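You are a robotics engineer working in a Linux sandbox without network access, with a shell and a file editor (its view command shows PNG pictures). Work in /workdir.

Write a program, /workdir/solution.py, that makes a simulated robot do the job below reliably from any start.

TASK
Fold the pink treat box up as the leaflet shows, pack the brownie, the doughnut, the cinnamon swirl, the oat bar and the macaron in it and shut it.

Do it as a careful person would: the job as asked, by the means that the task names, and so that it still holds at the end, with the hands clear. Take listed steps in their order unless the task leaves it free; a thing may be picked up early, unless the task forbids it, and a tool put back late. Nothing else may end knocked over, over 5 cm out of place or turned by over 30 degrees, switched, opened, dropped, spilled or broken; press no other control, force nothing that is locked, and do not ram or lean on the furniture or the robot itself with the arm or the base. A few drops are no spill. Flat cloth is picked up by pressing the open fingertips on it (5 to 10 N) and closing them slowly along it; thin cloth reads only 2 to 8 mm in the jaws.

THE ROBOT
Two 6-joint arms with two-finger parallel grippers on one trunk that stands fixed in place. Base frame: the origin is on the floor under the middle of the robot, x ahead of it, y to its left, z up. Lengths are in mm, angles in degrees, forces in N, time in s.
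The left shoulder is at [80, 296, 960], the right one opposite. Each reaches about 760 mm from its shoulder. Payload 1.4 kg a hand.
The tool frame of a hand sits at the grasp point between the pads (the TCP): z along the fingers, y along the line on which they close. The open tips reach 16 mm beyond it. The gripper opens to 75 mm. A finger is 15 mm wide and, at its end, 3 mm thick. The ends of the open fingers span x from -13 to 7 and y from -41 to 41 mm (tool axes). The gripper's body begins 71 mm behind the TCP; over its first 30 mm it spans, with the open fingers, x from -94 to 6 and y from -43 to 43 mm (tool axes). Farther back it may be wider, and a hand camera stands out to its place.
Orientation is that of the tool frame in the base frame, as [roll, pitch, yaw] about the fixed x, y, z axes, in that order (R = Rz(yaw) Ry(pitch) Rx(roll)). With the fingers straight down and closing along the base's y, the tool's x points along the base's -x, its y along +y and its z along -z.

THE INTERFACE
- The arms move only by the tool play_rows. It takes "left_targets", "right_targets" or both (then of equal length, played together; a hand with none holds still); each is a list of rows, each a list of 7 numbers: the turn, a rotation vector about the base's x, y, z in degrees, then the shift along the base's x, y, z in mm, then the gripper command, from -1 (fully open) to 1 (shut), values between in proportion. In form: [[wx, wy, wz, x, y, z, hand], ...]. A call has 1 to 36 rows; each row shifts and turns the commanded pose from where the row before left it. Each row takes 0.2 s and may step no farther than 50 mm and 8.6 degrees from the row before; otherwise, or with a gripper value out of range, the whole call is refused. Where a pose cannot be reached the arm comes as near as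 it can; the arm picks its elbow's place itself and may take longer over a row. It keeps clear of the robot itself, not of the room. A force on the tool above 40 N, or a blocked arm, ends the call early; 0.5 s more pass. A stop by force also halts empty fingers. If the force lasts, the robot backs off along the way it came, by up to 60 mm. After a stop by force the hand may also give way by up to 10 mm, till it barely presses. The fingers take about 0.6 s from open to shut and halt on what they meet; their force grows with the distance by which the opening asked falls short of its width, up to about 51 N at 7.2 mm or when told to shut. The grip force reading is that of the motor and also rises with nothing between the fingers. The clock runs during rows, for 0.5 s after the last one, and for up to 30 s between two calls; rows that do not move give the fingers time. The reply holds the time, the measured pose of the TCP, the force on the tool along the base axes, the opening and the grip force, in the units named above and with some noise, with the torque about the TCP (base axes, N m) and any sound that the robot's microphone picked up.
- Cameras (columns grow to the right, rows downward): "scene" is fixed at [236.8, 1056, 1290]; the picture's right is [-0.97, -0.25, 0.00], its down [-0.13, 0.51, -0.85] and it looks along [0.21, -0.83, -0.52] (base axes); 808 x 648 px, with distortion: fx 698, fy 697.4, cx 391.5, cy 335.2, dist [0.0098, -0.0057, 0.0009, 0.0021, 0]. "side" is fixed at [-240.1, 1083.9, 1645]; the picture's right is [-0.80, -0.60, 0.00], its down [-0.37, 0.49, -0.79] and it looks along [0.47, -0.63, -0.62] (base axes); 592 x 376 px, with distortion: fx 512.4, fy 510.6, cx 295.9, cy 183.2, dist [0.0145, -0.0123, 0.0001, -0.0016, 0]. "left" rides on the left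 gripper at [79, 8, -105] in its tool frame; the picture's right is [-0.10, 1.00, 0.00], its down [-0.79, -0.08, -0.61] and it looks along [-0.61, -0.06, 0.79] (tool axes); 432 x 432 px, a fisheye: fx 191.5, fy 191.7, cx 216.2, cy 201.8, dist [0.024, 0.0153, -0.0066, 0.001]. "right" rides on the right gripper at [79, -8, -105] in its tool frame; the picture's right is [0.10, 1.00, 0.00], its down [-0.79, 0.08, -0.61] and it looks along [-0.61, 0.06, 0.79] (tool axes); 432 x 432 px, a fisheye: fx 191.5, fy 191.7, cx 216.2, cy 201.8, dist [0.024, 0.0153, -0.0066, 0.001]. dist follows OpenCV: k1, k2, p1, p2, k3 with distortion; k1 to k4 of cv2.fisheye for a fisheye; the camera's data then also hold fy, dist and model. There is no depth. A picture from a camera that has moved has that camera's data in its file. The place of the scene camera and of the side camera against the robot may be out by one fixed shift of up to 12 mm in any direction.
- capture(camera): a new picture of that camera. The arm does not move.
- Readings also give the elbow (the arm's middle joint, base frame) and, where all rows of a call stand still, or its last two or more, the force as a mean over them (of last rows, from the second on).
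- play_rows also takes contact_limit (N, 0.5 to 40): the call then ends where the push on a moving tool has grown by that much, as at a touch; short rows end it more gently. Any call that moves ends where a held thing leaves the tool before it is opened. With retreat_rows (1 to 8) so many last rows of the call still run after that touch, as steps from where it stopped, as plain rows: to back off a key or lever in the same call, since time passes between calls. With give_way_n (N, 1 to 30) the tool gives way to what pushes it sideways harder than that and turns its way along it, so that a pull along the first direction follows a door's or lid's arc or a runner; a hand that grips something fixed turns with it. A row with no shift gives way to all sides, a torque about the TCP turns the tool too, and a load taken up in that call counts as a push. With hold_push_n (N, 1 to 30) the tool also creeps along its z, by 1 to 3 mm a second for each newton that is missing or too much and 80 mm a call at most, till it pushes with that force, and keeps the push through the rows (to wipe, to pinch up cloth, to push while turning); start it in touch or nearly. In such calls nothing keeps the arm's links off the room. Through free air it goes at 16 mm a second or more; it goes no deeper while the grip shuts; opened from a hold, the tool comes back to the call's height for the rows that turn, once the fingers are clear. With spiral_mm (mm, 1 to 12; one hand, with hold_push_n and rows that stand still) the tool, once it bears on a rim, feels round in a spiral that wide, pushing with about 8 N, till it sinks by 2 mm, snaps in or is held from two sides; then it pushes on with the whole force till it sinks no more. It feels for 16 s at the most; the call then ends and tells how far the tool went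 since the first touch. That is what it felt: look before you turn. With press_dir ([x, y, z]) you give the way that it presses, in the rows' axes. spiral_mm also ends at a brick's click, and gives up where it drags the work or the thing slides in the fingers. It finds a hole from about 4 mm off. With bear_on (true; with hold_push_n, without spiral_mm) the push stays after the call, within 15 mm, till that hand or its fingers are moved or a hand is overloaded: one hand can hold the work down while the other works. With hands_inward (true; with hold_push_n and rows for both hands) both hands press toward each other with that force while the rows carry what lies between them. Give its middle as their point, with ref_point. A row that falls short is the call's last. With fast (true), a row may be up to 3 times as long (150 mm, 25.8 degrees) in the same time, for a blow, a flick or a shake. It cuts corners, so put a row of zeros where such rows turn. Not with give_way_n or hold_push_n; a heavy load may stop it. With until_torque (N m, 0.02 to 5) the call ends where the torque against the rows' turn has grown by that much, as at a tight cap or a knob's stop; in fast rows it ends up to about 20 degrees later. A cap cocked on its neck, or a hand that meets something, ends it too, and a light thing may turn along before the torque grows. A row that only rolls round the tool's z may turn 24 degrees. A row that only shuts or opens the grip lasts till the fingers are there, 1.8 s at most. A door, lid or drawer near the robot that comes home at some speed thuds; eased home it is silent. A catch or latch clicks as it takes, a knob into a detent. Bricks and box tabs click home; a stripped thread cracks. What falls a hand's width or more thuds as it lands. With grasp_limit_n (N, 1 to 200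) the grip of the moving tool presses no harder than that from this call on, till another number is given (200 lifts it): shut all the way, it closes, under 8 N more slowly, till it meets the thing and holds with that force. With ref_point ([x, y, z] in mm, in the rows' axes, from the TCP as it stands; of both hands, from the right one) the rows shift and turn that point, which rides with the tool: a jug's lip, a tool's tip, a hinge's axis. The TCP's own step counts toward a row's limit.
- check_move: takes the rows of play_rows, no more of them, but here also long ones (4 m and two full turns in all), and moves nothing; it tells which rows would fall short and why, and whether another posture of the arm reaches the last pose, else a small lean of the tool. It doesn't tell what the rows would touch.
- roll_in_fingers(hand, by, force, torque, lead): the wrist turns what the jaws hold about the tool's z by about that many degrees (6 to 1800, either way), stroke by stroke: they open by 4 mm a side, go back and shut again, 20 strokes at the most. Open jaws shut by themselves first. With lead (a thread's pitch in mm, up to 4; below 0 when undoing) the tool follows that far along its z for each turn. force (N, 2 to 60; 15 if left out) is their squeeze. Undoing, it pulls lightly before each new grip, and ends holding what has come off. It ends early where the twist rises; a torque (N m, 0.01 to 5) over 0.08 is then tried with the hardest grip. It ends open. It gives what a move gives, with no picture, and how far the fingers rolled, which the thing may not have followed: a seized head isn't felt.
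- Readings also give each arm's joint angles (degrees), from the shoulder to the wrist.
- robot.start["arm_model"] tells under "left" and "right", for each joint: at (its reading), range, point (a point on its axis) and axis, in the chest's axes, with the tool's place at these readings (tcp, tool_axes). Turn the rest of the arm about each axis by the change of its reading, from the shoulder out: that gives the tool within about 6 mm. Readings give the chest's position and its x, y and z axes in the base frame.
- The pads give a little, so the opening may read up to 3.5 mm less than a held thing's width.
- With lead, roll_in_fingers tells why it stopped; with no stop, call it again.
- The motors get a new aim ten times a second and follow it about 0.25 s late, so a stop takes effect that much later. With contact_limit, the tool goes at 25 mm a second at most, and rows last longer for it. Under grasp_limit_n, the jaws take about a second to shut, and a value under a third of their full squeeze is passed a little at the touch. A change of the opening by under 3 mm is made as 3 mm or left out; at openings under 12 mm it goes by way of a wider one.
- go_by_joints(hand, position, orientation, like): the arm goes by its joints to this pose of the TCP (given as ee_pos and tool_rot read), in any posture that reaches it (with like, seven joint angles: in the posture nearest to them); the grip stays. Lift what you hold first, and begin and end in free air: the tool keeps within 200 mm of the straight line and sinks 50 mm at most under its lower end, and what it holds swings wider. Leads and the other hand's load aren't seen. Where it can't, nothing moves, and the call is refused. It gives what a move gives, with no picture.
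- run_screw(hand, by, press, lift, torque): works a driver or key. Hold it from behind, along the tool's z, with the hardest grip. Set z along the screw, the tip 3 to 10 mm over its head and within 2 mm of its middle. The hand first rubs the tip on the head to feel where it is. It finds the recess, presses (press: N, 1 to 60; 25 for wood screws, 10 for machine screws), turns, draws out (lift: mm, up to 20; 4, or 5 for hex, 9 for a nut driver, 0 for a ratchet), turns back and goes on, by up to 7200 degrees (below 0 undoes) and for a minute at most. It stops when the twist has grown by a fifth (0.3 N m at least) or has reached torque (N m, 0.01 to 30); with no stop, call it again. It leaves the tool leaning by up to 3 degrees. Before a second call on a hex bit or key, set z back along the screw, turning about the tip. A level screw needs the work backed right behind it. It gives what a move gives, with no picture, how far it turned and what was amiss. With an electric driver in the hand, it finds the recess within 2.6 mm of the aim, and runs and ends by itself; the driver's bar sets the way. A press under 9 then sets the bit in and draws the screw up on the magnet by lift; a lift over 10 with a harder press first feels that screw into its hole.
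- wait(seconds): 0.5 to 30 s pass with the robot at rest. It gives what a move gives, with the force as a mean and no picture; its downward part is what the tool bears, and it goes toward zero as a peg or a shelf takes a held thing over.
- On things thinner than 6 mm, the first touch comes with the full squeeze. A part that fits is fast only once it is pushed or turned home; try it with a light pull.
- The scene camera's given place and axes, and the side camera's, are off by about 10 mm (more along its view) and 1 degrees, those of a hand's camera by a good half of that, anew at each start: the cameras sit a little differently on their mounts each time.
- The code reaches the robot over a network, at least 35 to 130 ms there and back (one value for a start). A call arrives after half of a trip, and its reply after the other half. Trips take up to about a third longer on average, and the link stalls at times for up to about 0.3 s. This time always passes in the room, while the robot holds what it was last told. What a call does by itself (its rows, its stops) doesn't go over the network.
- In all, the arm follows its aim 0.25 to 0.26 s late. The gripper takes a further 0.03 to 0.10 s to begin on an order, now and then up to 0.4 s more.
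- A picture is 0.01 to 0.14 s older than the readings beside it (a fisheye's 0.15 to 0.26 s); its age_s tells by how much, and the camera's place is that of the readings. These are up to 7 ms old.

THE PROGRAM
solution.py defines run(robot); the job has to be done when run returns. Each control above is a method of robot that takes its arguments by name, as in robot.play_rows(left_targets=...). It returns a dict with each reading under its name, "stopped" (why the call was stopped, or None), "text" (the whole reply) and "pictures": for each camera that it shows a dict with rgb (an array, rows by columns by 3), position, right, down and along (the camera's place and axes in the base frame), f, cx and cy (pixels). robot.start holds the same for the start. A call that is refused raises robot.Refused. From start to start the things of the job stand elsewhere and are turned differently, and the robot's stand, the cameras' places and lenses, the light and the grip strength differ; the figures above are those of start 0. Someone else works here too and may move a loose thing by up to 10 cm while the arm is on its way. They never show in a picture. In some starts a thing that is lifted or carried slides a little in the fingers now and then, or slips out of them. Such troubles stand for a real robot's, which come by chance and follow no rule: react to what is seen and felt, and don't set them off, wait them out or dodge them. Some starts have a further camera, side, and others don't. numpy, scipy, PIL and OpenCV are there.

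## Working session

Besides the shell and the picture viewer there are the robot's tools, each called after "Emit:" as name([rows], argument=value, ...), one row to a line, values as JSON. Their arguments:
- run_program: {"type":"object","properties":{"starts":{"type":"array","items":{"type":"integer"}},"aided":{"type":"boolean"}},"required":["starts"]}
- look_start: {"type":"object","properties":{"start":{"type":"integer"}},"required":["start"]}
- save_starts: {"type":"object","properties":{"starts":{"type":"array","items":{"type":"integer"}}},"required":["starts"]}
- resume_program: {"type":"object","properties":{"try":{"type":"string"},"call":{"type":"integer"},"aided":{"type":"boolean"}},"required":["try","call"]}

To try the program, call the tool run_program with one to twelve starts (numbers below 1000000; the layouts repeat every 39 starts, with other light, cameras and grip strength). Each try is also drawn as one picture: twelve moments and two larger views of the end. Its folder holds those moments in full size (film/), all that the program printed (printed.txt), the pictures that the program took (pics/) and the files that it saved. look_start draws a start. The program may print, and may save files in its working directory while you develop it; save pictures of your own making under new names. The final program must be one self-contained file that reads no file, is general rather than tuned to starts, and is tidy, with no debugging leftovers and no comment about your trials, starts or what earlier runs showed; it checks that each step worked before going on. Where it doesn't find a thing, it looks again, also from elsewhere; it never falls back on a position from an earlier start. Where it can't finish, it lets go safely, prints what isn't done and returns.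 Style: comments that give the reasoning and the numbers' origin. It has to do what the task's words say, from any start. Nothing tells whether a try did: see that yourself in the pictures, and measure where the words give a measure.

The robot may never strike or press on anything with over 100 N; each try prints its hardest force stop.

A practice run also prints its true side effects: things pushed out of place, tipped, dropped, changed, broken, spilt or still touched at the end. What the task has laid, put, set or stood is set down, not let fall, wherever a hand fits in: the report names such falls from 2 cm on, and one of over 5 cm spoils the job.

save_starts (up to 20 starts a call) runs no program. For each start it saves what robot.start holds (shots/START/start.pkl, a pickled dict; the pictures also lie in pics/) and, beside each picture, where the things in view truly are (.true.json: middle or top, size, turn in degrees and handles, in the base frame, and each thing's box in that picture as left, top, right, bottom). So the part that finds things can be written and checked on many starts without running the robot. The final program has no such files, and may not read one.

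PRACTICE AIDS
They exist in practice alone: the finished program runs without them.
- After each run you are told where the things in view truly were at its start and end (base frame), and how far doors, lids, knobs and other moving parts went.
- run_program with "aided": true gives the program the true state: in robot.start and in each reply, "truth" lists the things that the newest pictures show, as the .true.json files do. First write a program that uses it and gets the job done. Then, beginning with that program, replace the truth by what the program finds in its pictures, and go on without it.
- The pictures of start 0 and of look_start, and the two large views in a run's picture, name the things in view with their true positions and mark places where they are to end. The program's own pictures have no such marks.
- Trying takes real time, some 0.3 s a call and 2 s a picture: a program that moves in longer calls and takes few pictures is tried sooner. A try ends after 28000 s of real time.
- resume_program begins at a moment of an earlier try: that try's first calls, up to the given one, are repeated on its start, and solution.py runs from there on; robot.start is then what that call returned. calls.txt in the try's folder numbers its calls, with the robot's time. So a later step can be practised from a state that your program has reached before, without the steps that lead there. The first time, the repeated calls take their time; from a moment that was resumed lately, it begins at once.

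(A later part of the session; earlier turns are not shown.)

```bash
cd /workdir && wc -l src/*.py && cat src/1_geom.py src/2_blank.py
```

```text
  202 src/1_geom.py
  269 src/2_blank.py
   84 src/3_calib.py
  170 src/4_arm.py
  118 src/5_box.py
  221 src/6_fold.py
  141 src/7_walls.py
  226 src/9_job.py
 1431 total
"""Fold the pink treat box, pack the five treats in it and shut it.

The blank is modelled as rigid panels on hinges and is followed with the hand cameras, which
also calibrate the arms against it.  Creased card springs back about half way, so each flap is
folded well past its final angle.  Every step is checked by sight, feel or sound and is tried
again where it has not worked.  Units are mm, degrees, N and s throughout.
"""
import itertools
import re

import cv2
import numpy as np
from scipy.optimize import least_squares
from scipy.spatial.transform import Rotation


class Failed(Exception):
    """A step cannot be completed."""


class Stopped(Exception):
    """A move ended early; the step that made it may begin again."""


# ------------------------------------------------------------------------------- geometry

EX, EY, EZ = np.eye(3)
TABLE = 740.0                       # height of the table top, as measured by touch


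def vec(*a):
    return np.array(a, float)


def sin(deg):
    return np.sin(np.radians(deg))


def cos(deg):
    return np.cos(np.radians(deg))


def polar(deg):
    return vec(cos(deg), sin(deg))


def bearing(v):
    return np.degrees(np.arctan2(v[1], v[0]))


def norm(v):
    return np.linalg.norm(v, axis=-1)


def turn(axis, deg=1.0):
    """Rotation matrix about a unit axis, or of a rotation vector in degrees."""
    return cv2.Rodrigues(np.radians(deg) * np.asarray(axis, float))[0]


def rotvec(R):
    return np.degrees(Rotation.from_matrix(R[:3, :3]).as_rotvec())


def pose(R=np.eye(3), p=(0, 0, 0)):
    T = np.eye(4)
    T[:3, :3], T[:3, 3] = R, p
    return T


def shift(*p):
    return pose(p=p)


def planar(x, y, yaw, z=0.0):
    return pose(turn(EZ, yaw), (x, y, z))


def twist(x):
    """The pose given by a rotation vector and a shift."""
    return pose(turn(x[:3]), x[3:6])


def inv(T):
    return pose(T[:3, :3].T, -T[:3, :3].T @ T[:3, 3])


def apply(T, p):
    return np.asarray(p, float) @ T[:3, :3].T + T[:3, 3]


def yaw_of(T):
    return bearing(T[:3, 0])


def climb(score, x, steps, levels):
    """Maximise a score that has no derivative: pattern search with halving steps."""
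    x, best = np.array(x, float), score(x)
    for level in range(levels):
        for _ in range(12):
            before = best
            for step in np.diag(steps) / 2 ** level:
                for trial in (x + step, x - step):
                    value = score(trial)
                    if value > best:
                        x, best = trial, value
                        break
            if best == before:
                break
    return x, best


# ------------------------------------------------------------------------------- the arms

# Link lengths, mounts and joint ranges are those of robot.start["arm_model"], reduced to a
# closed form: a slewing joint, three joints in an upright plane, a side swing and a roll.
MOUNT = {"left": vec(60, 300, 960), "right": vec(60, -300, 960)}
UPPER_ARM, FOREARM, WRIST, ELBOW_CRANK = 264.0, 252.2, 74.0, 13.76
WRIST_TO_TCP = vec(44, 0, 166.3)
JOINT_MIN, JOINT_MAX = vec(-148, -88, 2, -88, -88, -118), vec(148, 118, 175, 88, 88, 118)
# N mm per degree, from how far the joints give under known forces.
STIFFNESS = np.radians(vec(400, 380, 420, 15, 14.3, 11)) * 1000
TIP = vec(0, 0, 16)                 # midway between the fingertips, in the tool frame
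DOWN = np.diag([-1.0, 1.0, -1.0])   # fingers straight down, closing along y


def forward(side, q):
    """Tool pose at the joint angles q."""
    out, across = vec(*polar(q[0]), 0), vec(*polar(q[0] + 90), 0)

    def link(elevation):
        return cos(elevation) * out + sin(elevation) * EZ

    last = 90 - q[1] - q[2] - q[3]
    wrist = (MOUNT[side] + 20 * out + UPPER_ARM * link(90 - q[1])
             + FOREARM * link(90 + ELBOW_CRANK - q[1] - q[2]) + WRIST * link(last))
    z = cos(q[4]) * link(last) + sin(q[4]) * across
    y = cos(q[4]) * across - sin(q[4]) * link(last)
    R = np.column_stack([link(last - 90), y, z]) @ turn(EZ, q[5])
    return pose(R, wrist + R @ WRIST_TO_TCP)


def solve(side, T):
    """Joint angles for a tool pose, and how many degrees are left to the nearest limit."""
    x, z = T[:3, 0], T[:3, 2]
    wrist = apply(T, -WRIST_TO_TCP) - MOUNT[side]
    slew = bearing(wrist)
    out, across = vec(*polar(slew), 0), vec(*polar(slew + 90), 0)
    swing = np.degrees(np.arcsin(np.clip(z @ across, -1, 1)))
    last = bearing((-z[2], z @ out)) - 90
    span = vec(wrist @ out - 20, wrist[2]) - WRIST * polar(last)
    bend = (span @ span - UPPER_ARM ** 2 - FOREARM ** 2) / (2 * UPPER_ARM * FOREARM)
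    bend = np.degrees(np.arccos(np.clip(bend, -1, 1)))
    lift = 90 - bearing(span) - bearing(vec(UPPER_ARM, 0) + FOREARM * polar(bend))
    elbow = bend + ELBOW_CRANK
    unrolled = sin(last) * out - cos(last) * EZ
    q = vec(slew, lift, elbow, 90 - last - lift - elbow, swing,
            bearing((unrolled @ x, -unrolled @ T[:3, 1])))
    stretch = (UPPER_ARM + FOREARM - norm(span)) / 2        # 2 mm of reach count as a degree
    return q, min((q - JOINT_MIN).min(), (JOINT_MAX - q).min(), stretch)


def joints(side, T):
    return solve(side, T)[0]


def trunk_clearance(side, T):
    """How far the hand is from where check_move stops it: the trunk's beam and the arm's foot."""
    camera = apply(T, (79, 0, -105))
    knuckles = apply(T, [(x, y, -60) for x in (0, -85) for y in (-55, 55)])
    return min(norm(np.maximum(camera[::2] - (158, 832), 0)) - 36,
               norm((camera - MOUNT[side])[:2]) - 95,
               (knuckles[:, 0] - 178 + 0.6 * np.maximum(0, knuckles[:, 2] - 875)).min())


def margin(side, T):
    """Positive where the arm can take the pose."""
    return min(solve(side, T)[1], trunk_clearance(side, T))


def loaded(side, T, force, point=TIP):
    """The pose to command so that the soft arm, held at T, pushes with that force at a point."""
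    q = joints(side, T)
    here = apply(forward(side, q), point)
    levers = np.array([apply(forward(side, q + 0.01 * e), point) - here for e in np.eye(6)])
    return forward(side, q + levers @ force / np.radians(0.01) / STIFFNESS)


def hanging(yaw=0.0, lean=0.0, toward=0.0):
    """Fingers down and turned by yaw, then swung by lean to point toward a bearing."""
    return turn(vec(*polar(toward - 90), 0), lean) @ turn(EZ, yaw) @ DOWN


def tool_at(R, p, point=TIP):
    """The pose with orientation R that has that point of the tool at p."""
    return pose(R, np.asarray(p, float) - R @ point)


def finger_thickness(height):
    """Thickness of a finger at a height over its tip, as the cameras show it."""
    return np.interp(height, [0, 26, 45, 70], [3, 7, 13, 22])


# ------------------------------------------------------------------------------ the blank

# The blank's frame has its origin on the table under the middle of the base, x toward the right
# side and y toward the lid.  The outlines are measured in pictures of the flat blank.
CARD = 3.0                          # thickness; the hinges lie half way through it


def mirrored(outline, sx=-1, sy=1):
    return [(sx * x, sy * y) for x, y in outline[::sx * sy]]


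def symmetric(*half):
    return list(half) + mirrored(half)


SIDE = [(96.5, -75.7), (150, -75.7), (150, 75.7), (96.5, 75.7)]
EAR = [(99.5, 75.7), (148.5, 75.7), (148.5, 117.5), (139, 136), (99.5, 136)]
WING = [(92, 138), (103.5, 141), (114.6, 150.5), (125.8, 166.5), (137, 189), (137, 256.5),
        (92, 272.3)]
PANELS = {  # name: parent, a point of the hinge, the bearing in which the panel leaves it, outline
    "base": (None, None, None, symmetric((96.5, -79), (96.5, 79))),
    "right side": ("base", (96.5, 0), 0, SIDE),
    "left side": ("base", (-96.5, 0), 180, mirrored(SIDE)),
    "right back ear": ("right side", (124, 75.7), 90, EAR),
    "left back ear": ("left side", (-124, 75.7), 90, mirrored(EAR)),
    "right front ear": ("right side", (124, -75.7), -90, mirrored(EAR, 1, -1)),
    "left front ear": ("left side", (-124, -75.7), -90, mirrored(EAR, -1, -1)),
    "front wall": ("base", (0, -79), -90, symmetric((98, -132.3), (98, -79))),
    "wall top": ("front wall", (0, -132.3), -90, symmetric((93, -139), (93, -132.3))),
    "inner wall": ("wall top", (0, -139), -90, symmetric(
        (36, -190.5), (38, -193), (68, -193), (70, -190.5), (90.5, -190.5), (93, -139))),
    "back wall": ("base", (0, 79), 90, symmetric((96.5, 79), (96.5, 132.2))),
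    "lid": ("back wall", (0, 132.2), 90, symmetric((92, 132.2), (92, 280))),
    "right wing": ("lid", (92, 215), 0, WING),
    "left wing": ("lid", (-92, 215), 180, mirrored(WING)),
    "flap": ("lid", (0, 280), 90, symmetric((87, 280), (75, 324))),
}
FLAT = dict.fromkeys(PANELS, 0.0)


def panel_poses(angles):
    """For each panel, the pose that takes its flat outline to its folded place."""
    poses = {"base": np.eye(4)}
    for name, (parent, point, leaves, _) in PANELS.items():
        if parent:
            R, on_hinge = turn(vec(*polar(leaves - 90), 0), angles[name]), vec(*point, CARD / 2)
            poses[name] = poses[parent] @ pose(R, on_hinge - R @ on_hinge)
    return poses


def edge_points(outline, spacing, phase):
    """Points along a counter-clockwise outline, and the outward normals there."""
    corners, points, normals = np.array(outline, float), [], []
    for a, edge in zip(corners, np.roll(corners, -1, 0) - corners):
        count = max(1, round(norm(edge) / spacing))
        points += [(*(a + edge * (i + phase) / count), 0) for i in range(count)]
        normals += [vec(edge[1], -edge[0], 0) / norm(edge)] * count
    return np.array(points), np.array(normals)


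CORNERS = {name: edge_points(panel[3], 25, 0)[0] for name, panel in PANELS.items()}
EDGES = {name: edge_points(panel[3], 4, 0.5) for name, panel in PANELS.items()}


# ------------------------------------------------------------------------------- pictures

def soft_step(x):
    return 0.5 + 0.5 * np.tanh(x / 2)


def sample(image, pixels):
    pixels = np.float32(pixels if pixels.ndim == 3 else pixels[None])
    return cv2.remap(image, pixels, None, cv2.INTER_LINEAR)


class View:
    """A picture with its camera's pose, labelled by colour."""

    def __init__(self, picture):
        self.data = picture
        u, _, vt = np.linalg.svd(np.column_stack([picture[k] for k in ("right", "down", "along")]))
        self.pose = pose(u @ vt, picture["position"])
        # Log colour ratios do not change with the light.  Taken relative to the card, which is
        # the one large thing near (0.42, 0), they lose the camera's colour cast as well.
        rgb = cv2.GaussianBlur(np.float32(picture["rgb"]), (0, 0), 0.7) + 2
        red, blue = np.log(rgb[..., 0] / rgb[..., 1]), np.log(rgb[..., 2] / rgb[..., 1])
        card = (red > 0.25) & (red < 0.65) & (np.abs(blue) < 0.18) & (rgb[..., 0] > 90)
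        red0, blue0, light0 = ([np.median(a[card]) for a in (red, blue, rgb[..., 0])]
                               if card.sum() > 200 else (0.42, 0.0, 180.0))
        self.rgb, self.red, self.blue = rgb / light0, red - red0, blue - blue0
        light = np.log(self.rgb.max(axis=2))
        self.pink = (soft_step((self.red + 0.2) / 0.04) * soft_step((0.4 - self.red) / 0.05)
                     * soft_step((self.blue + 0.2) / 0.04) * soft_step((light + 1.1) / 0.1))
        # The ground is the green table or the brown board and floor.  The robot is grey, so it
        # counts for neither: what it hides is unknown.
        green, brown = (-0.7 - self.red - self.blue) / 0.04, (-0.5 - self.blue) / 0.04
        self.ground = soft_step(np.maximum(green, brown)) * soft_step((light + 1.5) / 0.1)
        self.table = self.ground * (self.red < -0.47)
        self.evidence = self.pink - self.ground

    def project(self, points):
        """Pixels of points in the base frame."""
        x, y, z = np.moveaxis(apply(inv(self.pose), points), -1, 0)
        k = self.data["dist"]
        if self.data["model"] == "fisheye":
            r = np.hypot(x, y) + 1e-9
            t = np.minimum(np.arctan2(r, z), 1.9)
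            scale = t * np.polyval([*k[3::-1], 1], t * t) / r
            a, b = x * scale, y * scale
        else:
            x, y = x / np.maximum(z, 1), y / np.maximum(z, 1)
            r2 = np.minimum(x * x + y * y, 2)
            scale = np.polyval([k[4], k[1], k[0], 1], r2)
            a = x * scale + 2 * k[2] * x * y + k[3] * (r2 + 2 * x * x)
            b = y * scale + 2 * k[3] * x * y + k[2] * (r2 + 2 * y * y)
        return np.stack([self.data["cx"] + self.data["f"] * a,
                         self.data["cy"] + self.data["fy"] * b], -1)

    def faces(self, box, angles):
        """For each panel, the pose of the face that it turns toward the camera."""
        for name, T in panel_poses(angles).items():
            T = box @ T
            upper = (self.pose[:3, 3] - T[:3, 3]) @ T[:3, 2] > CARD / 2
            yield name, T @ shift(0, 0, CARD) if upper else T

    def silhouette(self, box, angles):
        outlines = [apply(T, CORNERS[name]) for name, T in self.faces(box, angles)]
        pixels = np.int32(16 * self.project(np.concatenate(outlines)))
        mask = np.zeros(self.pink.shape, np.uint8)
        for outline in np.split(pixels, np.cumsum([len(o) for o in outlines[:-1]])):
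            cv2.fillPoly(mask, [outline], 1, shift=4)
        return mask

    def support(self, box, angles):
        """Pink pixels less ground pixels within the model's silhouette."""
        mask = self.silhouette(box, angles)
        return cv2.mean(self.evidence, mask)[0] * cv2.countNonZero(mask)

    def agreement(self, box, angles):
        """1 where the model covers no ground, and all of the pink patches that it touches."""
        mask, pink = self.silhouette(box, angles) > 0, self.pink > 0.5
        patches = cv2.connectedComponents(np.uint8(pink))[1]
        touched = np.isin(patches, np.unique(patches[mask & pink]))
        return (mask & pink).sum() / (touched.sum() + (self.ground[mask] > 0.5).sum() + 300)

    def find_edges(self, pixels, normals, reach):
        """Along each normal, the offset at which pink gives way to ground, and if it does so."""
        steps = np.arange(-reach - 3, reach + 6.1, 0.5)
        lines = pixels[:, None] + steps[:, None] * normals[:, None]
        pink, ground, rgb = (sample(a, lines) for a in (self.pink, self.ground, self.rgb))
        colour = np.concatenate([0.5 * rgb, 1.5 * (rgb[..., :1] - rgb[..., 1:2])], axis=2)
        offsets = steps[6:-12]

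        def beside(a, pixels_out):
            first = round(6 + 2 * pixels_out)
            return a[:, first:first + len(offsets)]

        slope = norm(beside(colour, 0.5) - beside(colour, -0.5))
        drop = (np.minimum(beside(pink, -3), beside(pink, -2))
                - np.minimum(beside(pink, 1.5), beside(pink, 2.5))).clip(0)
        drop *= np.maximum(beside(ground, 3), beside(ground, 6))     # beyond the dark cut edge
        rows = np.arange(len(pixels))
        best = (np.sqrt(slope) * drop * np.exp(-0.5 * (offsets / reach) ** 2)).argmax(axis=1)
        found = drop[rows, best] > 0.3
        near = (best[:, None] + np.arange(-3, 4)).clip(0, len(offsets) - 1)
        weight = slope[rows[:, None], near] ** 6 + 1e-20            # centre of the steepest part
        return (offsets[near] * weight).sum(axis=1) / weight.sum(axis=1), found

    def match_outline(self, box, angles, reach):
        """Pair the model's silhouette with the picture's.

        Gives points by panel, and for each the pixel found and the normal there."""
        mask, points, targets, normals = self.silhouette(box, angles), {}, [], []
        for name, T in self.faces(box, angles):
            flat, out = EDGES[name]
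            pixels = self.project(apply(T, flat))
            along = self.project(apply(T, flat + np.cross(EZ, out))) - pixels
            outward = self.project(apply(T, flat + out)) - pixels
            normal = along[:, ::-1] * (1, -1) / (norm(along)[:, None] + 1e-9)
            normal *= np.sign((outward * normal).sum(axis=1))[:, None]
            eye = apply(inv(T), self.pose[:3, 3])
            offset, found = self.find_edges(pixels, normal, reach)
            found &= abs(eye[2]) > 0.12 * norm(flat - eye)          # not seen edge-on
            found &= sample(mask, pixels + 2 * normal)[0] + sample(mask, pixels + 4 * normal)[0] == 0
            points[name] = flat[found]
            targets.append((pixels + offset[:, None] * normal)[found])
            normals.append(normal[found])
        return points, np.concatenate(targets), np.concatenate(normals)

    def fit_outline(self, box, angles, slack, loose, reaches):
        """Fit the box's pose and its hinges to the picture, by robust Gauss-Newton steps.

        slack holds the expected errors of the pose (turn about the camera, shift) and loose
        those of the hinges.  Gives pose, angles and the number of edge points that agree."""
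        eye, sigma = shift(*self.pose[:3, 3]), np.r_[slack, list(loose.values())]

        def state(x):
            bent = {name: angles[name] + d for name, d in zip(loose, x[6:])}
            return eye @ twist(x) @ inv(eye) @ box, {**angles, **bent}

        def misses(x):
            placed = np.concatenate([apply(T, points[n]) for n, T in self.faces(*state(x))])
            return ((self.project(placed) - targets) * normals).sum(axis=1)

        x = np.zeros(len(sigma))
        for reach in reaches:
            points, targets, normals = self.match_outline(*state(x), reach)
            miss = misses(x)
            J = np.column_stack([(misses(x + 0.01 * e) - miss) / 0.01 for e in np.eye(len(x))])
            for i in range(5):
                scale = max(0.7, reach / (2 + i))
                weight = (scale + miss ** 2 / scale) ** -2
                step = -np.linalg.solve(J.T * weight @ J + np.diag(sigma ** -2),
                                        J.T @ (weight * miss) + x / sigma ** 2)
                x, miss = x + step, miss + J @ step
        return *state(x), int((np.abs(miss) < 1.5).sum())

    def track(self, box, angles, ranges):
        """Find the box, standing on the table, near where it was."""
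        box, angles, _ = fit_area([self], box, angles, ranges)
        loose = {name: 4 if name in ranges else 1 for name in PANELS
                 if name in ranges or angles[name]}
        return self.fit_outline(box, angles, (0.3, 0.3, 3, 10, 10, 1.5), loose, (6, 4, 3))


def fit_area(views, box, angles, ranges):
    """Slide the box, and bend hinges within their ranges, until it covers the most pink."""
    def state(x):
        bent = {name: np.clip(a, *ranges[name]) for name, a in zip(ranges, x[3:])}
        return box @ planar(*x[:3]), {**angles, **bent}

    def score(x):
        # The small cost keeps what the pictures do not show at its expected value.
        return sum(view.support(*state(x)) for view in views) - 2 * np.abs(x - start).sum()

    start = np.r_[0.0, 0, 0, [angles[name] for name in ranges]]
    steps = np.r_[16, 16, 5, [8] * len(ranges)]
    x, _ = climb(score, start, steps, 2)
    for i, (low, high) in enumerate(ranges.values(), 3):
        x = max([np.r_[x[:i], a, x[i + 1:]] for a in np.arange(low, high, 6)] + [x], key=score)
    x, best = climb(score, x, steps / 2, 3)
    return *state(x), best


def top_view(view, image, height, cell):
    """An image resampled on a level grid over the work area; rows are y, columns x."""
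    x, y = np.meshgrid(np.arange(-100, 1000, cell), np.arange(-600, 900, cell))
    return sample(image, view.project(np.stack([x, y, np.full(x.shape, height)], -1))), x, y


def find_blank(views):
    """Pose of the flat blank: where its shape, at any turn, covers most pink and least ground."""
    cell, half = 6, 60
    grids = [top_view(view, view.evidence, TABLE + CARD, cell) for view in views]
    evidence, (_, x, y) = sum(grid[0] for grid in grids), grids[0]
    best = (-np.inf, None)
    for yaw in range(-180, 180, 5):
        shape = np.zeros((2 * half + 1, 2 * half + 1), np.float32)
        for corners in CORNERS.values():
            outline = apply(planar(0, 0, yaw), corners)[:, :2] / cell + half
            cv2.fillPoly(shape, [np.int32(outline.round())], 1)
        cover = cv2.filter2D(evidence, -1, shape, borderType=cv2.BORDER_CONSTANT)
        i = cover.argmax()
        if cover.flat[i] > best[0]:
            best = (cover.flat[i], planar(x.flat[i], y.flat[i], yaw, TABLE))
    # The blank covers 0.125 square metres; ask for a third of that.
    return fit_area(views, best[1], FLAT, {})[0] if best[0] * cell ** 2 > 40000 else None
```

```bash
cd /workdir && cat src/3_calib.py src/4_arm.py
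```

```text
# ---------------------------------------------------------------------------- calibration

class Calibration:
    """How an arm truly differs from its readings."""

    # Expected errors: six joint offsets, shift of the arm's foot, turn and shift of its camera.
    SIGMA = vec(1.5, 1, 1, 3, 3, 3, 8, 8, 8, 0.5, 0.5, 0.5, 5, 5, 5)

    def __init__(self, side, x=np.zeros(15)):
        self.side, self.offsets, self.foot, self.camera_error = side, x[:6], x[6:9], x[9:15]

    def true(self, read):
        return shift(*self.foot) @ forward(self.side, joints(self.side, read) + self.offsets)

    def read(self, true):
        """The inverse of true, kept just inside what the joints can do."""
        q = joints(self.side, shift(*-self.foot) @ true) - self.offsets
        lowest = np.r_[JOINT_MIN[:2], ELBOW_CRANK + 3, JOINT_MIN[3:]]
        return forward(self.side, np.clip(q, lowest + 0.7, JOINT_MAX - 0.7))

    def camera(self, read_tool, read_camera):
        """The true pose of the hand camera."""
        return (self.true(read_tool) @ shift(*self.camera_error[3:]) @ inv(read_tool)
                @ read_camera @ pose(turn(self.camera_error[:3])))


OPEN_TIPS = np.array([(4.5, -39.5, 16), (4.5, 39.5, 16)])    # their corners that the camera sees


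def find_fingertips(views, tool):
    """Pixels of the two open fingertips: the ends of what is dark in the mean of many views."""
    light = np.mean([view.rgb.max(axis=2) for view in views], axis=0)
    rows, columns = np.indices(light.shape)
    tips = []
    for u, v in views[0].project(apply(tool, OPEN_TIPS)):
        window = (abs(columns - u) < 22) & (abs(rows - v - 8) < 30)
        dark, bright = np.percentile(light[window], [5, 60])
        _, labels, stats, _ = cv2.connectedComponentsWithStats(
            np.uint8(window & (light < (dark + bright) / 2)))
        finger = labels == 1 + stats[1:, cv2.CC_STAT_AREA].argmax()
        top = rows[finger].min()
        tips.append((columns[finger & (rows < top + 3)].mean(), top - 0.5))
    return np.array(tips)


def calibrate(side, shots, box, angles, box_sigma):
    """Calibration and the blank's pose from (view, read tool pose) pairs of the blank.

    Each outline gives the camera's pose against the blank; the fingertips tie the camera to the
    tool.  The second round starts from the first one's result, so it may search more narrowly."""
    views, tools = zip(*shots)
    cameras, tips = [view.pose for view in views], find_fingertips(views, tools[0])
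    sigma, bent = np.r_[Calibration.SIGMA, box_sigma], {n: 4 for n in angles if angles[n]}

    def place(x):
        calibration = Calibration(side, x)
        for view, tool, camera in zip(views, tools, cameras):
            view.pose = calibration.camera(tool, camera)
        return calibration, box @ planar(*x[15:])

    def misses(x):
        calibration, blank = place(x)
        errors = [inv(views[i].pose) @ blank @ seen for i, seen in sightings]
        pixels = views[0].project(apply(calibration.true(tools[0]), OPEN_TIPS))
        return np.r_[np.ravel([(rotvec(e) / 0.3, e[:3, 3]) for e in errors]),
                     (pixels - tips).ravel() / 0.7, x / sigma]

    x = np.zeros(len(sigma))
    for slack, reaches in ((4, (20, 14, 9, 5, 3)), (2, (8, 5, 3, 3))):
        blank, sightings = place(x)[1], []
        for i, view in enumerate(views):
            near = fit_area([view], blank, angles, {})[0]
            seen, _, count = view.fit_outline(near, angles, slack * vec(1, 1, 1, 5, 5, 5), bent,
                                              reaches)
            if count > 80:
                sightings.append((i, inv(seen) @ view.pose))
        if len(sightings) < 5:
            raise Stopped(f"the {side} camera does not show the blank well enough")
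        x = least_squares(misses, x, loss="cauchy", f_scale=2 * slack - 2).x
    if np.median(np.abs(misses(x)[:6 * len(sightings)])) > 1.5:
        raise Stopped(f"the {side} camera's views of the blank disagree")
    return place(x)


# ------------------------------------------------------------------------- moving the arms

OPEN = 75.0                         # widest opening of the jaws


class Link:
    """The robot, with its newest readings and the sounds heard so far."""

    def __init__(self, robot):
        self.robot, self.readings, self.sounds = robot, robot.start, ""
        self.lose_commands()

    def read(self, side):
        turned = Rotation.from_euler("xyz", self.readings[side + "_tool_rot"], degrees=True)
        return pose(turned.as_matrix(), self.readings[side + "_ee_pos"])

    def lose_commands(self):
        """After a stop both arms are commanded to where they are, give or take some millimetres."""
        self.commands, self.adrift = {side: self.read(side) for side in MOUNT}, set(MOUNT)

    def call(self, control, **arguments):
        try:
            reply = getattr(self.robot, control)(**arguments)
        except self.robot.Refused as refusal:
            raise Stopped(str(refusal)) from refusal
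        if "left_ee_pos" in reply:
            self.readings = reply
        self.sounds += str(reply.get("heard", ""))
        return reply

    def capture(self, camera):
        return View(self.call("capture", camera=camera)["pictures"][camera])

    def wait(self, seconds):
        self.call("wait", seconds=seconds)


class Arm:
    """One arm, moved in true poses by way of its calibration."""

    def __init__(self, link, side):
        self.link, self.side, self.calibration = link, side, Calibration(side)
        self.target, self.opening = self.now, self.gap

    def reading(self, name):
        return self.link.readings[f"{self.side}_{name}"]

    @property
    def read(self):
        return self.link.read(self.side)

    @property
    def now(self):
        return self.calibration.true(self.read)

    @property
    def gap(self):
        return self.reading("finger_gap")

    @property
    def pressing(self):
        """How hard the hand presses down."""
        return self.reading("ft_force")[2]

    def trim(self, asked, wanted):
        """The next push to ask for: near the trunk the arm is up to twice as stiff as reckoned."""
        return np.clip(asked + np.clip(0.6 * (wanted - self.pressing), -8, 9), -6, wanted + 7)

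    def view(self):
        view = self.link.capture(self.side)
        view.pose = self.calibration.camera(self.read, view.pose)
        return view

    def rows_to(self, target, opening, pace, twirl):
        """The rows that take the commanded pose to a true pose."""
        def remaining():
            return np.r_[rotvec(goal @ inv(command)), (goal - command)[:3, 3]]

        self.target, self.opening = target, opening
        command, goal = self.link.commands[self.side], self.calibration.read(target)
        count = max(1, norm(remaining()[:3]) / twirl, norm(remaining()[3:]) / pace)
        for left in range(int(np.ceil(count)), 0, -1):
            row = np.round(remaining() / left, 1)           # as the robot rounds them
            command[:] = pose(turn(row[:3]) @ command[:3, :3], command[:3, 3] + row[3:])
            yield np.r_[row, np.clip(1 - 2 * opening / OPEN, -1, 1)].tolist()

    def follow(self, way, pace=25.0, twirl=7.0, squeeze=None):
        """Go through (pose, opening) pairs, by at most pace mm and twirl degrees a row."""
        legs, rows = zip(*[(leg, row) for leg, stop in enumerate(way)
                           for row in self.rows_to(*stop, pace, twirl)])
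        limit = {"grasp_limit_n": squeeze} if squeeze else {}
        for i in range(0, len(rows), 36):
            reply = self.link.call("play_rows", **{self.side + "_targets": list(rows[i:i + 36])},
                                   **limit)
            why = reply["stopped"] or next((reply[k] for k in reply if "out of reach" in k), None)
            if why:
                self.link.lose_commands()
                # Card that yields in the jaws counts as lost; check_grip tells whether it is.
                eased = re.search(r"row (\d+).*held thing left", why)
                if not eased:
                    raise Stopped(f"{self.side} arm: {why}")
                return self.follow(way[legs[:i + int(eased[1])][-1]:], pace, twirl)

    def move(self, target, opening=None, rows=1, **options):
        """Go to a pose, and stay there for the rest of the rows."""
        self.follow([(target, self.opening if opening is None else opening)] * rows, **options)

    def check_grip(self, what, least, most):
        """Wait until the jaws have come to rest, and see that they hold something that thick."""
        for _ in range(6):
            before = self.gap
            self.move(self.target)
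            if abs(self.gap - before) < 0.4:
                break
        if not least < self.gap < most:
            raise Stopped(f"the {what} is not between the fingers")

    def above(self, T, height):
        """The pose with the tips over T's at that height, as upright as the reach allows."""
        tips = np.maximum(apply(T, TIP), (-np.inf, -np.inf, TABLE + height))
        upright = Rotation.align_vectors([-EZ], [T[:3, 2]])[0].as_matrix() @ T[:3, :3]
        outward = bearing(tips - MOUNT[self.side])
        options = [tool_at(hanging(yaw, lean, outward) @ DOWN @ upright, tips)
                   for lean in range(0, 61, 5) for yaw in (0, -8, 8, -16, 16, -30, 30)]
        return max(options, key=lambda option: min(9, margin(self.side, option)))

    def travel(self, target, opening, height=80):
        """Up to a height over the table, across and down to the target."""
        stations = [self.now, self.above(self.now, height), self.above(target, height), target]
        way = []
        for leg, (a, b) in enumerate(zip(stations, stations[1:])):
            # Turning joint by joint never crosses a limit; the tips are kept on their line.
            qa, qb = joints(self.side, a), joints(self.side, b)
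            for k in np.linspace(0, 1, int(np.abs(qb - qa).max() / 7.5) + 2)[1:]:
                T = forward(self.side, qa + k * (qb - qa))
                off = apply((1 - k) * a + k * b - T, TIP)
                T = shift(*(np.maximum(off, 0) * EZ if leg == 1 else off)) @ T
                T = shift(np.clip(6 - trunk_clearance(self.side, T), 0, 40) * (k < 1), 0, 0) @ T
                way.append((T, opening if leg else self.opening))
        self.follow(way, pace=45, twirl=8.3, squeeze=200)

    def park(self):
        """Out of the way of the other arm and of the cameras."""
        rest = vec(320, 440, 950) if self.side == "left" else vec(300, -400, 930)
        if norm(apply(self.now, TIP) - rest) > 30:
            self.travel(tool_at(hanging(), rest), OPEN, 150)

    def anchor(self):
        """In free air, make the commanded pose known again: rows only ever add to it."""
        if self.side in self.link.adrift:
            here = self.read
            self.link.call("go_by_joints", hand=self.side, position=self.reading("ee_pos"),
                           orientation=self.reading("tool_rot"), like=self.reading("joint angles"))
            self.link.commands[self.side] = here
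            self.link.adrift.remove(self.side)

    def withdraw(self):
        """Let go, back out along the fingers and move away from the other hand."""
        aside = shift(0, np.sign(MOUNT[self.side][1] - self.now[1, 3]) * 70, 0)
        for _ in range(3):
            try:
                if apply(self.now, TIP)[2] < TABLE + 110:
                    self.move(self.now @ shift(0, 0, -4), OPEN * (self.gap > 1), rows=3, squeeze=200)
                    self.move(shift(0, 0, 25) @ self.now @ shift(0, 0, -45), pace=12)
                self.move(self.above(aside @ self.now, 130))
                return self.anchor()
            except Stopped:
                continue
```

```bash
cd /workdir && cat src/5_box.py src/6_fold.py
```

```text
# ----------------------------------------------------------------- keeping track of the box

class Box:
    """What is known of the box: where it stands and how far its hinges are bent."""

    def __init__(self, link, place):
        self.link, self.pose, self.angles = link, place, dict(FLAT)
        self.ranges, self.cameras = {}, {}

    def expect(self, hinges):
        """Tell what a move should have left hinges at, and their bounds: {name: (at, low, high)}."""
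        self.angles.update({name: hinge[0] for name, hinge in hinges.items()})
        self.ranges = {name: hinge[1:] for name, hinge in hinges.items()}

    def check(self, name, least):
        if self.angles[name] < least:
            raise Stopped(f"the {name} stands at only {self.angles[name]:.0f} degrees")
        self.ranges = {}

    @property
    def place(self):
        return vec(*self.pose[:2, 3], yaw_of(self.pose))

    def register(self, camera):
        """Correct a fixed camera's pose by the flat blank, which the left hand has measured."""
        view = self.link.capture(camera)
        near = fit_area([view], self.pose, FLAT, {})[0]
        seen = view.fit_outline(near, FLAT, (1, 1, 1, 15, 15, 15), {}, (8, 5, 3, 3))[0]
        view.pose = self.cameras[camera] = self.pose @ inv(seen) @ view.pose
        return view

    def fixed_views(self):
        views = [self.link.capture(camera) for camera in self.cameras]
        for view, T in zip(views, self.cameras.values()):
            view.pose = T
        return views

    def search(self):
        """Find the box anew with the fixed cameras."""
        views = self.fixed_views()
        fits = [fit_area(views, self.pose @ planar(0, 0, yaw), self.angles, self.ranges)
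                for yaw in (0, -35, 35)]
        self.pose, self.angles, _ = max(fits, key=lambda fit: fit[2])

    def look(self, arm):
        """Measure the box from a hand.  Gives how far it has moved at the fingertips."""
        view, tips = arm.view(), apply(arm.now, TIP)
        before = apply(inv(self.pose), tips)
        for last in (False, True):
            seen, angles, count = view.track(self.pose, self.angles, self.ranges)
            if view.agreement(seen, angles) > 0.85:
                break
            if last:
                raise Stopped("the box does not look as it should")
            self.search()
        local = apply(inv(seen), tips)
        moved = norm((local - before)[:2])
        if count > 50 or moved > 12:                # a view with few edges can only confirm
            # The box stands level; what tilt the fit has is taken out about the fingertips.
            self.pose = planar(*tips[:2], yaw_of(seen), TABLE) @ shift(*-local[:2], 0)
        self.angles = angles
        return moved

    def approach(self, arm, target, opening, height=80):
        """Go to target(), a pose near the box, looking on the way: it may have been moved."""
        for _ in range(3):
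            if margin(arm.side, target()) < -6:
                raise Stopped("the box is out of reach")
            arm.travel(arm.above(target(), height), opening, height)
            arm.anchor()
            if self.look(arm) < 25:
                arm.travel(target(), opening, height)
                if self.look(arm) < 12:
                    return
        raise Stopped("the box does not stay in its place")


class Room:
    """Where on the table the box may go."""

    CELL = 5

    def __init__(self, views, blank):
        grids = [top_view(view, np.maximum(view.table, view.pink * view.silhouette(blank, FLAT)),
                          TABLE, self.CELL) for view in views]
        _, x, y = grids[0]
        free = np.uint8(np.max([grid[0] for grid in grids], axis=0) > 0.5)
        free = cv2.morphologyEx(free, cv2.MORPH_CLOSE, np.ones((5, 5)))
        self.corner, self.edge = vec(x[0, 0], y[0, 0]), x[0, np.argmax(free.mean(axis=0) > 0.25)]
        free[x < self.edge + 10] = 1                # card may stand out over the near edge
        self.clearance = self.CELL * (cv2.distanceTransform(free, cv2.DIST_L2, 3)
                                      - cv2.distanceTransform(1 - free, cv2.DIST_L2, 3))

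    def crowding(self, places, angles):
        """For each (x, y, yaw) of the box, by how much it falls short of 20 mm of clearance."""
        outline = np.concatenate([apply(T, CORNERS[n]) for n, T in panel_poses(angles).items()])
        points = np.array([apply(planar(*place), outline)[:, :2] for place in places])
        return (20 - sample(self.clearance, (points - self.corner) / self.CELL).min(axis=1)).clip(0)

    def place(self, angles, least_y):
        """A free (x, y, yaw) at which the left arm reaches all hinges, near the right arm."""
        # Between x = 370 and 405 both the near and the far flaps are within reach; the whole
        # base has to be on the table.
        places = np.array(list(itertools.product(
            np.maximum(np.arange(370, 406, 5), self.edge + 100), np.arange(least_y, 340, 10),
            (0, -5, 5, -10, 10))))
        cost = np.abs(places - (385, least_y, 0)) @ (0.2, 0.15, 0.5)
        return places[np.argmin(cost + self.crowding(places, angles))]

    def route(self, start, goal, angles):
        """Places from start to goal, bowed aside as far as is needed to miss the other things."""
        k = np.linspace(0, 1, 13)[:, None]
        routes = {(x, y, 0): start + k * (goal - start) + 4 * k * (1 - k) * (x, y, 0)
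                  for x in (0, -20, 20) for y in (0, -20, 20, 40, 60)}
        return routes[min(routes, key=lambda bow: norm(bow) / 10
                          + norm(self.crowding(routes[bow], angles)))]


# ------------------------------------------------------------------------- folding a flap

PAD = vec(-3, 0, 16)                # the middle of the fingers' ends, which span x = -13 to 7
ONE_LAYER = (1.2, 5)                # bounds of the opening with card in the jaws; it reads 2.4


class Hinge:
    """Poses for one arm in the upright plane across a hinge of the box.

    u runs outward from the hinge and z up from the table.  The jaws close along u.  lean swings
    the fingers outward in that plane; cant swings them sideways, which only serves the reach.
    The hand's way round and its cant are chosen so that the given (lean, u, z) are in reach."""

    def __init__(self, box, arm, point, leaves, needed, cants=(0,)):
        self.box, self.arm, self.frame = box, arm, planar(*point, leaves)

        def ease(choice):
            self.way_round, self.cant = choice
            return min(8, *(margin(arm.side, self.at(*n)) for n in needed)) - abs(self.cant) / 10

        self.ease = ease(max(itertools.product((1, -1), cants), key=ease))

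    def inner(self, gap):
        """The tip of the finger on the box's side, in the tool frame."""
        return TIP + EY * self.way_round * (gap / 2 + 1)

    def outer(self, gap):
        return TIP - EY * self.way_round * gap / 2

    def at(self, lean, u, z, point=TIP, press=0.0, pull=0.0):
        """The pose with that point of the tool at (u, z), pressing down and pulling inward."""
        R = turn(EY, -lean) @ turn(EX, self.cant) @ hanging(90 * self.way_round)
        frame = self.box.pose @ self.frame
        # The links bend by 0.2 mm per newton, which the joints do not show.
        T = frame @ tool_at(R, (u, 0, z - 0.2 * press), point)
        force = frame[:3, :3] @ (-pull, 0, -press)
        return loaded(self.arm.side, T, force, point) if press or pull else T

    def where(self, point):
        """(u, z) of a point of the tool."""
        return apply(inv(self.box.pose @ self.frame) @ self.arm.now, point)[::2]

    def approach(self, lean, u, z, point, opening, height=80):
        self.box.approach(self.arm, lambda: self.at(lean, u, z, point), opening, height)


class Flap(Hinge):
    """A panel that lies on the table, and the hand that folds it up."""

    # Where on its hinge each flap is worked, and how wide it is there.
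    SPOTS = {"right side": (96.5, 0, 53.5), "left side": (-96.5, 0, 53.5),
             "inner wall": (-20, -139, 51.5), "flap": (0, 280, 44),
             "right wing": (92, 215, 45), "left wing": (-92, 215, 45)}

    def __init__(self, box, arm, name):
        self.name, (*point, self.width) = name, self.SPOTS[name]
        super().__init__(box, arm, point, PANELS[name][2],
                         [(-6, 25, 25), (46, 15, 22), (47, -25, 25), (0, 0, 45)])

    @property
    def angle(self):
        return self.box.angles[self.name]

    def expect(self, angle, low, high):
        self.box.expect({self.name: (angle, low, high)})

    def stroke(self, top, squeeze, height):
        """Bend the flap up by about top degrees; tells whether its edge was held to the end.

        One fingertip pins the card just inside the hinge, the other pad bites on the flap's cut
        edge, and the hand rolls over the pinning tip."""
        arm, width, gap = self.arm, self.width, self.width + 10
        outer = self.outer(gap)
        self.approach(-6, width + 5, 25, outer, gap, height)
        arm.follow([(self.at(-6, width + u, z, outer), gap)
                    for u, z in ((5, 4), (5, -0.7), (-6, -0.7))], pace=6)
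        # That has nudged the blank along, so its edge is now known to lie at the fingertip.
        nudged = shift(min(0, self.where(outer)[0] - width + 0.5), 0, 0)
        self.box.pose = self.box.pose @ self.frame @ nudged @ inv(self.frame)
        press = 0
        for _ in range(3):
            press = arm.trim(press, 18)
            arm.move(self.at(-3.5, width - 1, 0, outer, press, 3), pace=6)
        u = self.where(self.inner(gap))[0]
        arm.move(self.at(-2.5, u + 3, CARD, self.inner(gap - 3), press, 3), gap - 25, rows=3,
                 twirl=2, squeeze=squeeze)
        pin = self.inner(arm.gap)
        u = self.where(pin)[0]
        for leans in np.array_split(np.arange(0, top + 1, 2.3), top // 15):
            press = arm.trim(press, 17 if leans[0] < 30 else 14)
            arm.follow([(self.at(lean, u, CARD, pin, press, 3), gap - 25) for lean in leans],
                       twirl=5)
        held, gap = arm.reading("gripper_force") > 6, arm.gap
        u, z = self.where(self.inner(gap))
        z = max(CARD, z)
        arm.follow([(self.at(top, u, z, self.inner(gap), 4), gap + 3)]
                   + [(self.at(top, u - back, z + up, self.inner(gap + wider), press), gap + wider)
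                      for wider, back, up, press in ((8, 0, 0, 2), (14, 0, 1, 0), (20, 3, 5, 0),
                                                     (20, 5, 12, 0))], pace=12)
        return held

    def lift(self):
        """Raise the flap's edge far enough for a finger to get behind it."""
        self.expect(self.angle, 0, 40)
        height = 80
        for _ in range(6):
            fresh = self.angle < 5          # an unbroken crease lets the edge slip early anyway
            try:
                held = self.stroke(*((32, 15) if fresh else (46, 20)), height)
                height = 30
            except Stopped as why:
                if "force" not in str(why):
                    raise
                self.arm.withdraw()
                held, height = False, 80
            self.expect(27 if held and not fresh else 12, 5, 40)
            self.box.look(self.arm)
            if self.angle > (16 if held and not fresh else 22):
                return
        raise Stopped(f"the {self.name} does not come up")

    def pinch(self):
        """Shut the jaws on the raised flap while rising, which levers it upright."""
        arm, width, angle = self.arm, self.width, self.angle
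        edge_u, edge_z = width * polar(angle) + (0, CARD / 2)
        depth = min(24, edge_z - 5)                 # how far up the outer pad the edge lies
        gap, z = max(30, edge_u + 14), edge_z - depth
        self.approach(0, edge_u + 7, edge_z + 2 if angle < 40 else width + 12, self.outer(gap), gap,
                      25 if angle < 40 else 80)
        self.expect(max(angle, 45), 0, 95)
        arm.move(self.at(0, edge_u + 7, z, self.outer(gap)))
        angles = np.arange(angle, 91)
        spans = (depth * cos(angles) + CARD) / sin(angles)  # the jaws' opening at each angle
        way = []
        for span in np.r_[np.arange(spans[0], 6, -4), CARD]:
            a = np.interp(-span, -spans, angles)
            # At first the hinge is pressed on the table, whose friction helps the edge to bite.
            u, z = width * polar(a) + (CARD / 2, np.interp(a, (35, 65), (-1.5, 2.5)) - depth)
            way += [(self.at(0, u, z, self.outer(span)), span - 4 if span > 15 else 0)] * 2
        arm.follow(way[:1] * 2, pace=4, squeeze=25)
        arm.follow(way, pace=8)
        arm.check_grip(self.name, *ONE_LAYER)

    def overfold(self, top, seconds):
        """Turn the held flap about its hinge to top degrees, let the crease set, and let go."""
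        arm, hinge = self.arm, TIP + EZ * (self.where(TIP)[1] - CARD)
        u = self.where(hinge)[0]
        arm.follow([(self.at(lean, u, CARD / 2, hinge), 0) for lean in np.linspace(0, top - 90, 9)])
        arm.check_grip(self.name, *ONE_LAYER)
        if seconds:
            arm.link.wait(seconds)
        arm.follow([(self.at(lean, u, 2, hinge), 0) for lean in np.linspace(top - 90, -3, 8)]
                   + [(self.at(-3, u, z, hinge), 40) for z in (2, 2, 45)], twirl=8.3, squeeze=200)
        # A crease keeps 0.51 of its greatest angle, and 0.59 if that was held for 6 s.
        self.expect(top * (0.51 + 0.033 * seconds ** 0.5), 20, 95)
        self.box.look(arm)

    def fold(self, top, seconds):
        if self.angle < 18:
            self.lift()
        self.pinch()
        self.overfold(top, seconds)

    def flatten(self, top):
        """Press the standing flap far over: one finger pins its parent, the other one pushes."""
        arm, width, start, press = self.arm, self.width, self.angle, 16
        pin = self.inner(OPEN)
        self.approach(0, -42, width + 15, pin, OPEN, width + 15)
        arm.follow([(self.at(1, -42, 8, pin), OPEN)]
                   + [(self.at(2, -42, CARD, pin, k * press), OPEN) for k in (0, 0.4, 0.7, 1)],
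                   pace=12)
        u = self.where(pin)[0]

        def pushing(angle):
            touch = 22 * polar(angle) + CARD / 2 * polar(angle - 90) - (u, CARD / 2)
            edge = touch + (width - 22) * polar(angle)
            lean = bearing(touch) * np.clip(0.1 + (angle - start) / 40, 0.1, 1)
            gap = min(OPEN, touch @ polar(lean) - 2, edge @ polar(lean) - 2)
            return loaded(arm.side, self.at(lean, u, CARD, self.inner(gap), press),
                          EZ * min(0, 7 * cos(angle)), self.outer(gap)), gap

        self.expect(90, 50, 110)
        arm.follow([pushing(angle) for angle in np.linspace(start, top, 28)], squeeze=18)
        arm.link.wait(6)
        arm.follow([pushing(angle) for angle in np.linspace(top, start, 16)]
                   + [(self.at(2, u, CARD, pin, k * press), OPEN) for k in (0.6, 0.3, 0)]
                   + [(self.at(0, u, width + 25, pin), OPEN)])
        self.box.look(arm)


def fold_ear(box, arm, name):
    """Take an ear by its upper edge and swing it far in, pressing the box down meanwhile."""
    side, (sx, sy) = PANELS[name][0], np.sign(PANELS[name][1])
    top = 155                                       # springs back to about 85

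    def grip(angle, way_round, up=0.0, wall=84.0):
        along, inward = way_round * EY, -sx * EX
        R = np.column_stack([along, np.cross(inward, along), inward])
        # The fingers widen toward their -x, and have to miss the side wall at the end.
        spot = (sx * (124.5 + up), sy * (126.7 if way_round == sy else 115.7), CARD / 2)
        ear = panel_poses({**FLAT, side: 84, name: angle})[name]
        return box.pose @ shift(sx * 40 * (cos(wall) - cos(84)), 0, 0) @ ear @ tool_at(R, spot, PAD)

    def pressed(angle):
        return loaded(arm.side, grip(angle, way), -EZ * np.interp(angle, (20, 90), (7, 10)), 0 * EZ)

    way = max((1, -1), key=lambda w: min(margin(arm.side, grip(angle, w))
                                         for angle in np.linspace(0, top, 12)))
    box.approach(arm, lambda: grip(box.angles[name], way, 40, box.angles[side]), 40)
    start = box.angles[name]
    arm.follow([(grip(start, way, 0, box.angles[side]), 40), (grip(start, way), 0)], squeeze=30)
    arm.check_grip(name, *ONE_LAYER)
    box.expect({name: (85, 0, 95), side: (box.angles[side], 65, 90)})
    arm.follow([(pressed(angle), 0) for angle in np.linspace(start, top, 21)], twirl=8.3)
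    arm.check_grip(name, *ONE_LAYER)
    arm.link.wait(3)
    arm.follow([(grip(angle, way), 0) for angle in np.linspace(top, 88, 9)]
               + [(grip(88, way, up), 30) for up in (0, 0, 55)], twirl=8.3, squeeze=200)
    box.look(arm)
```

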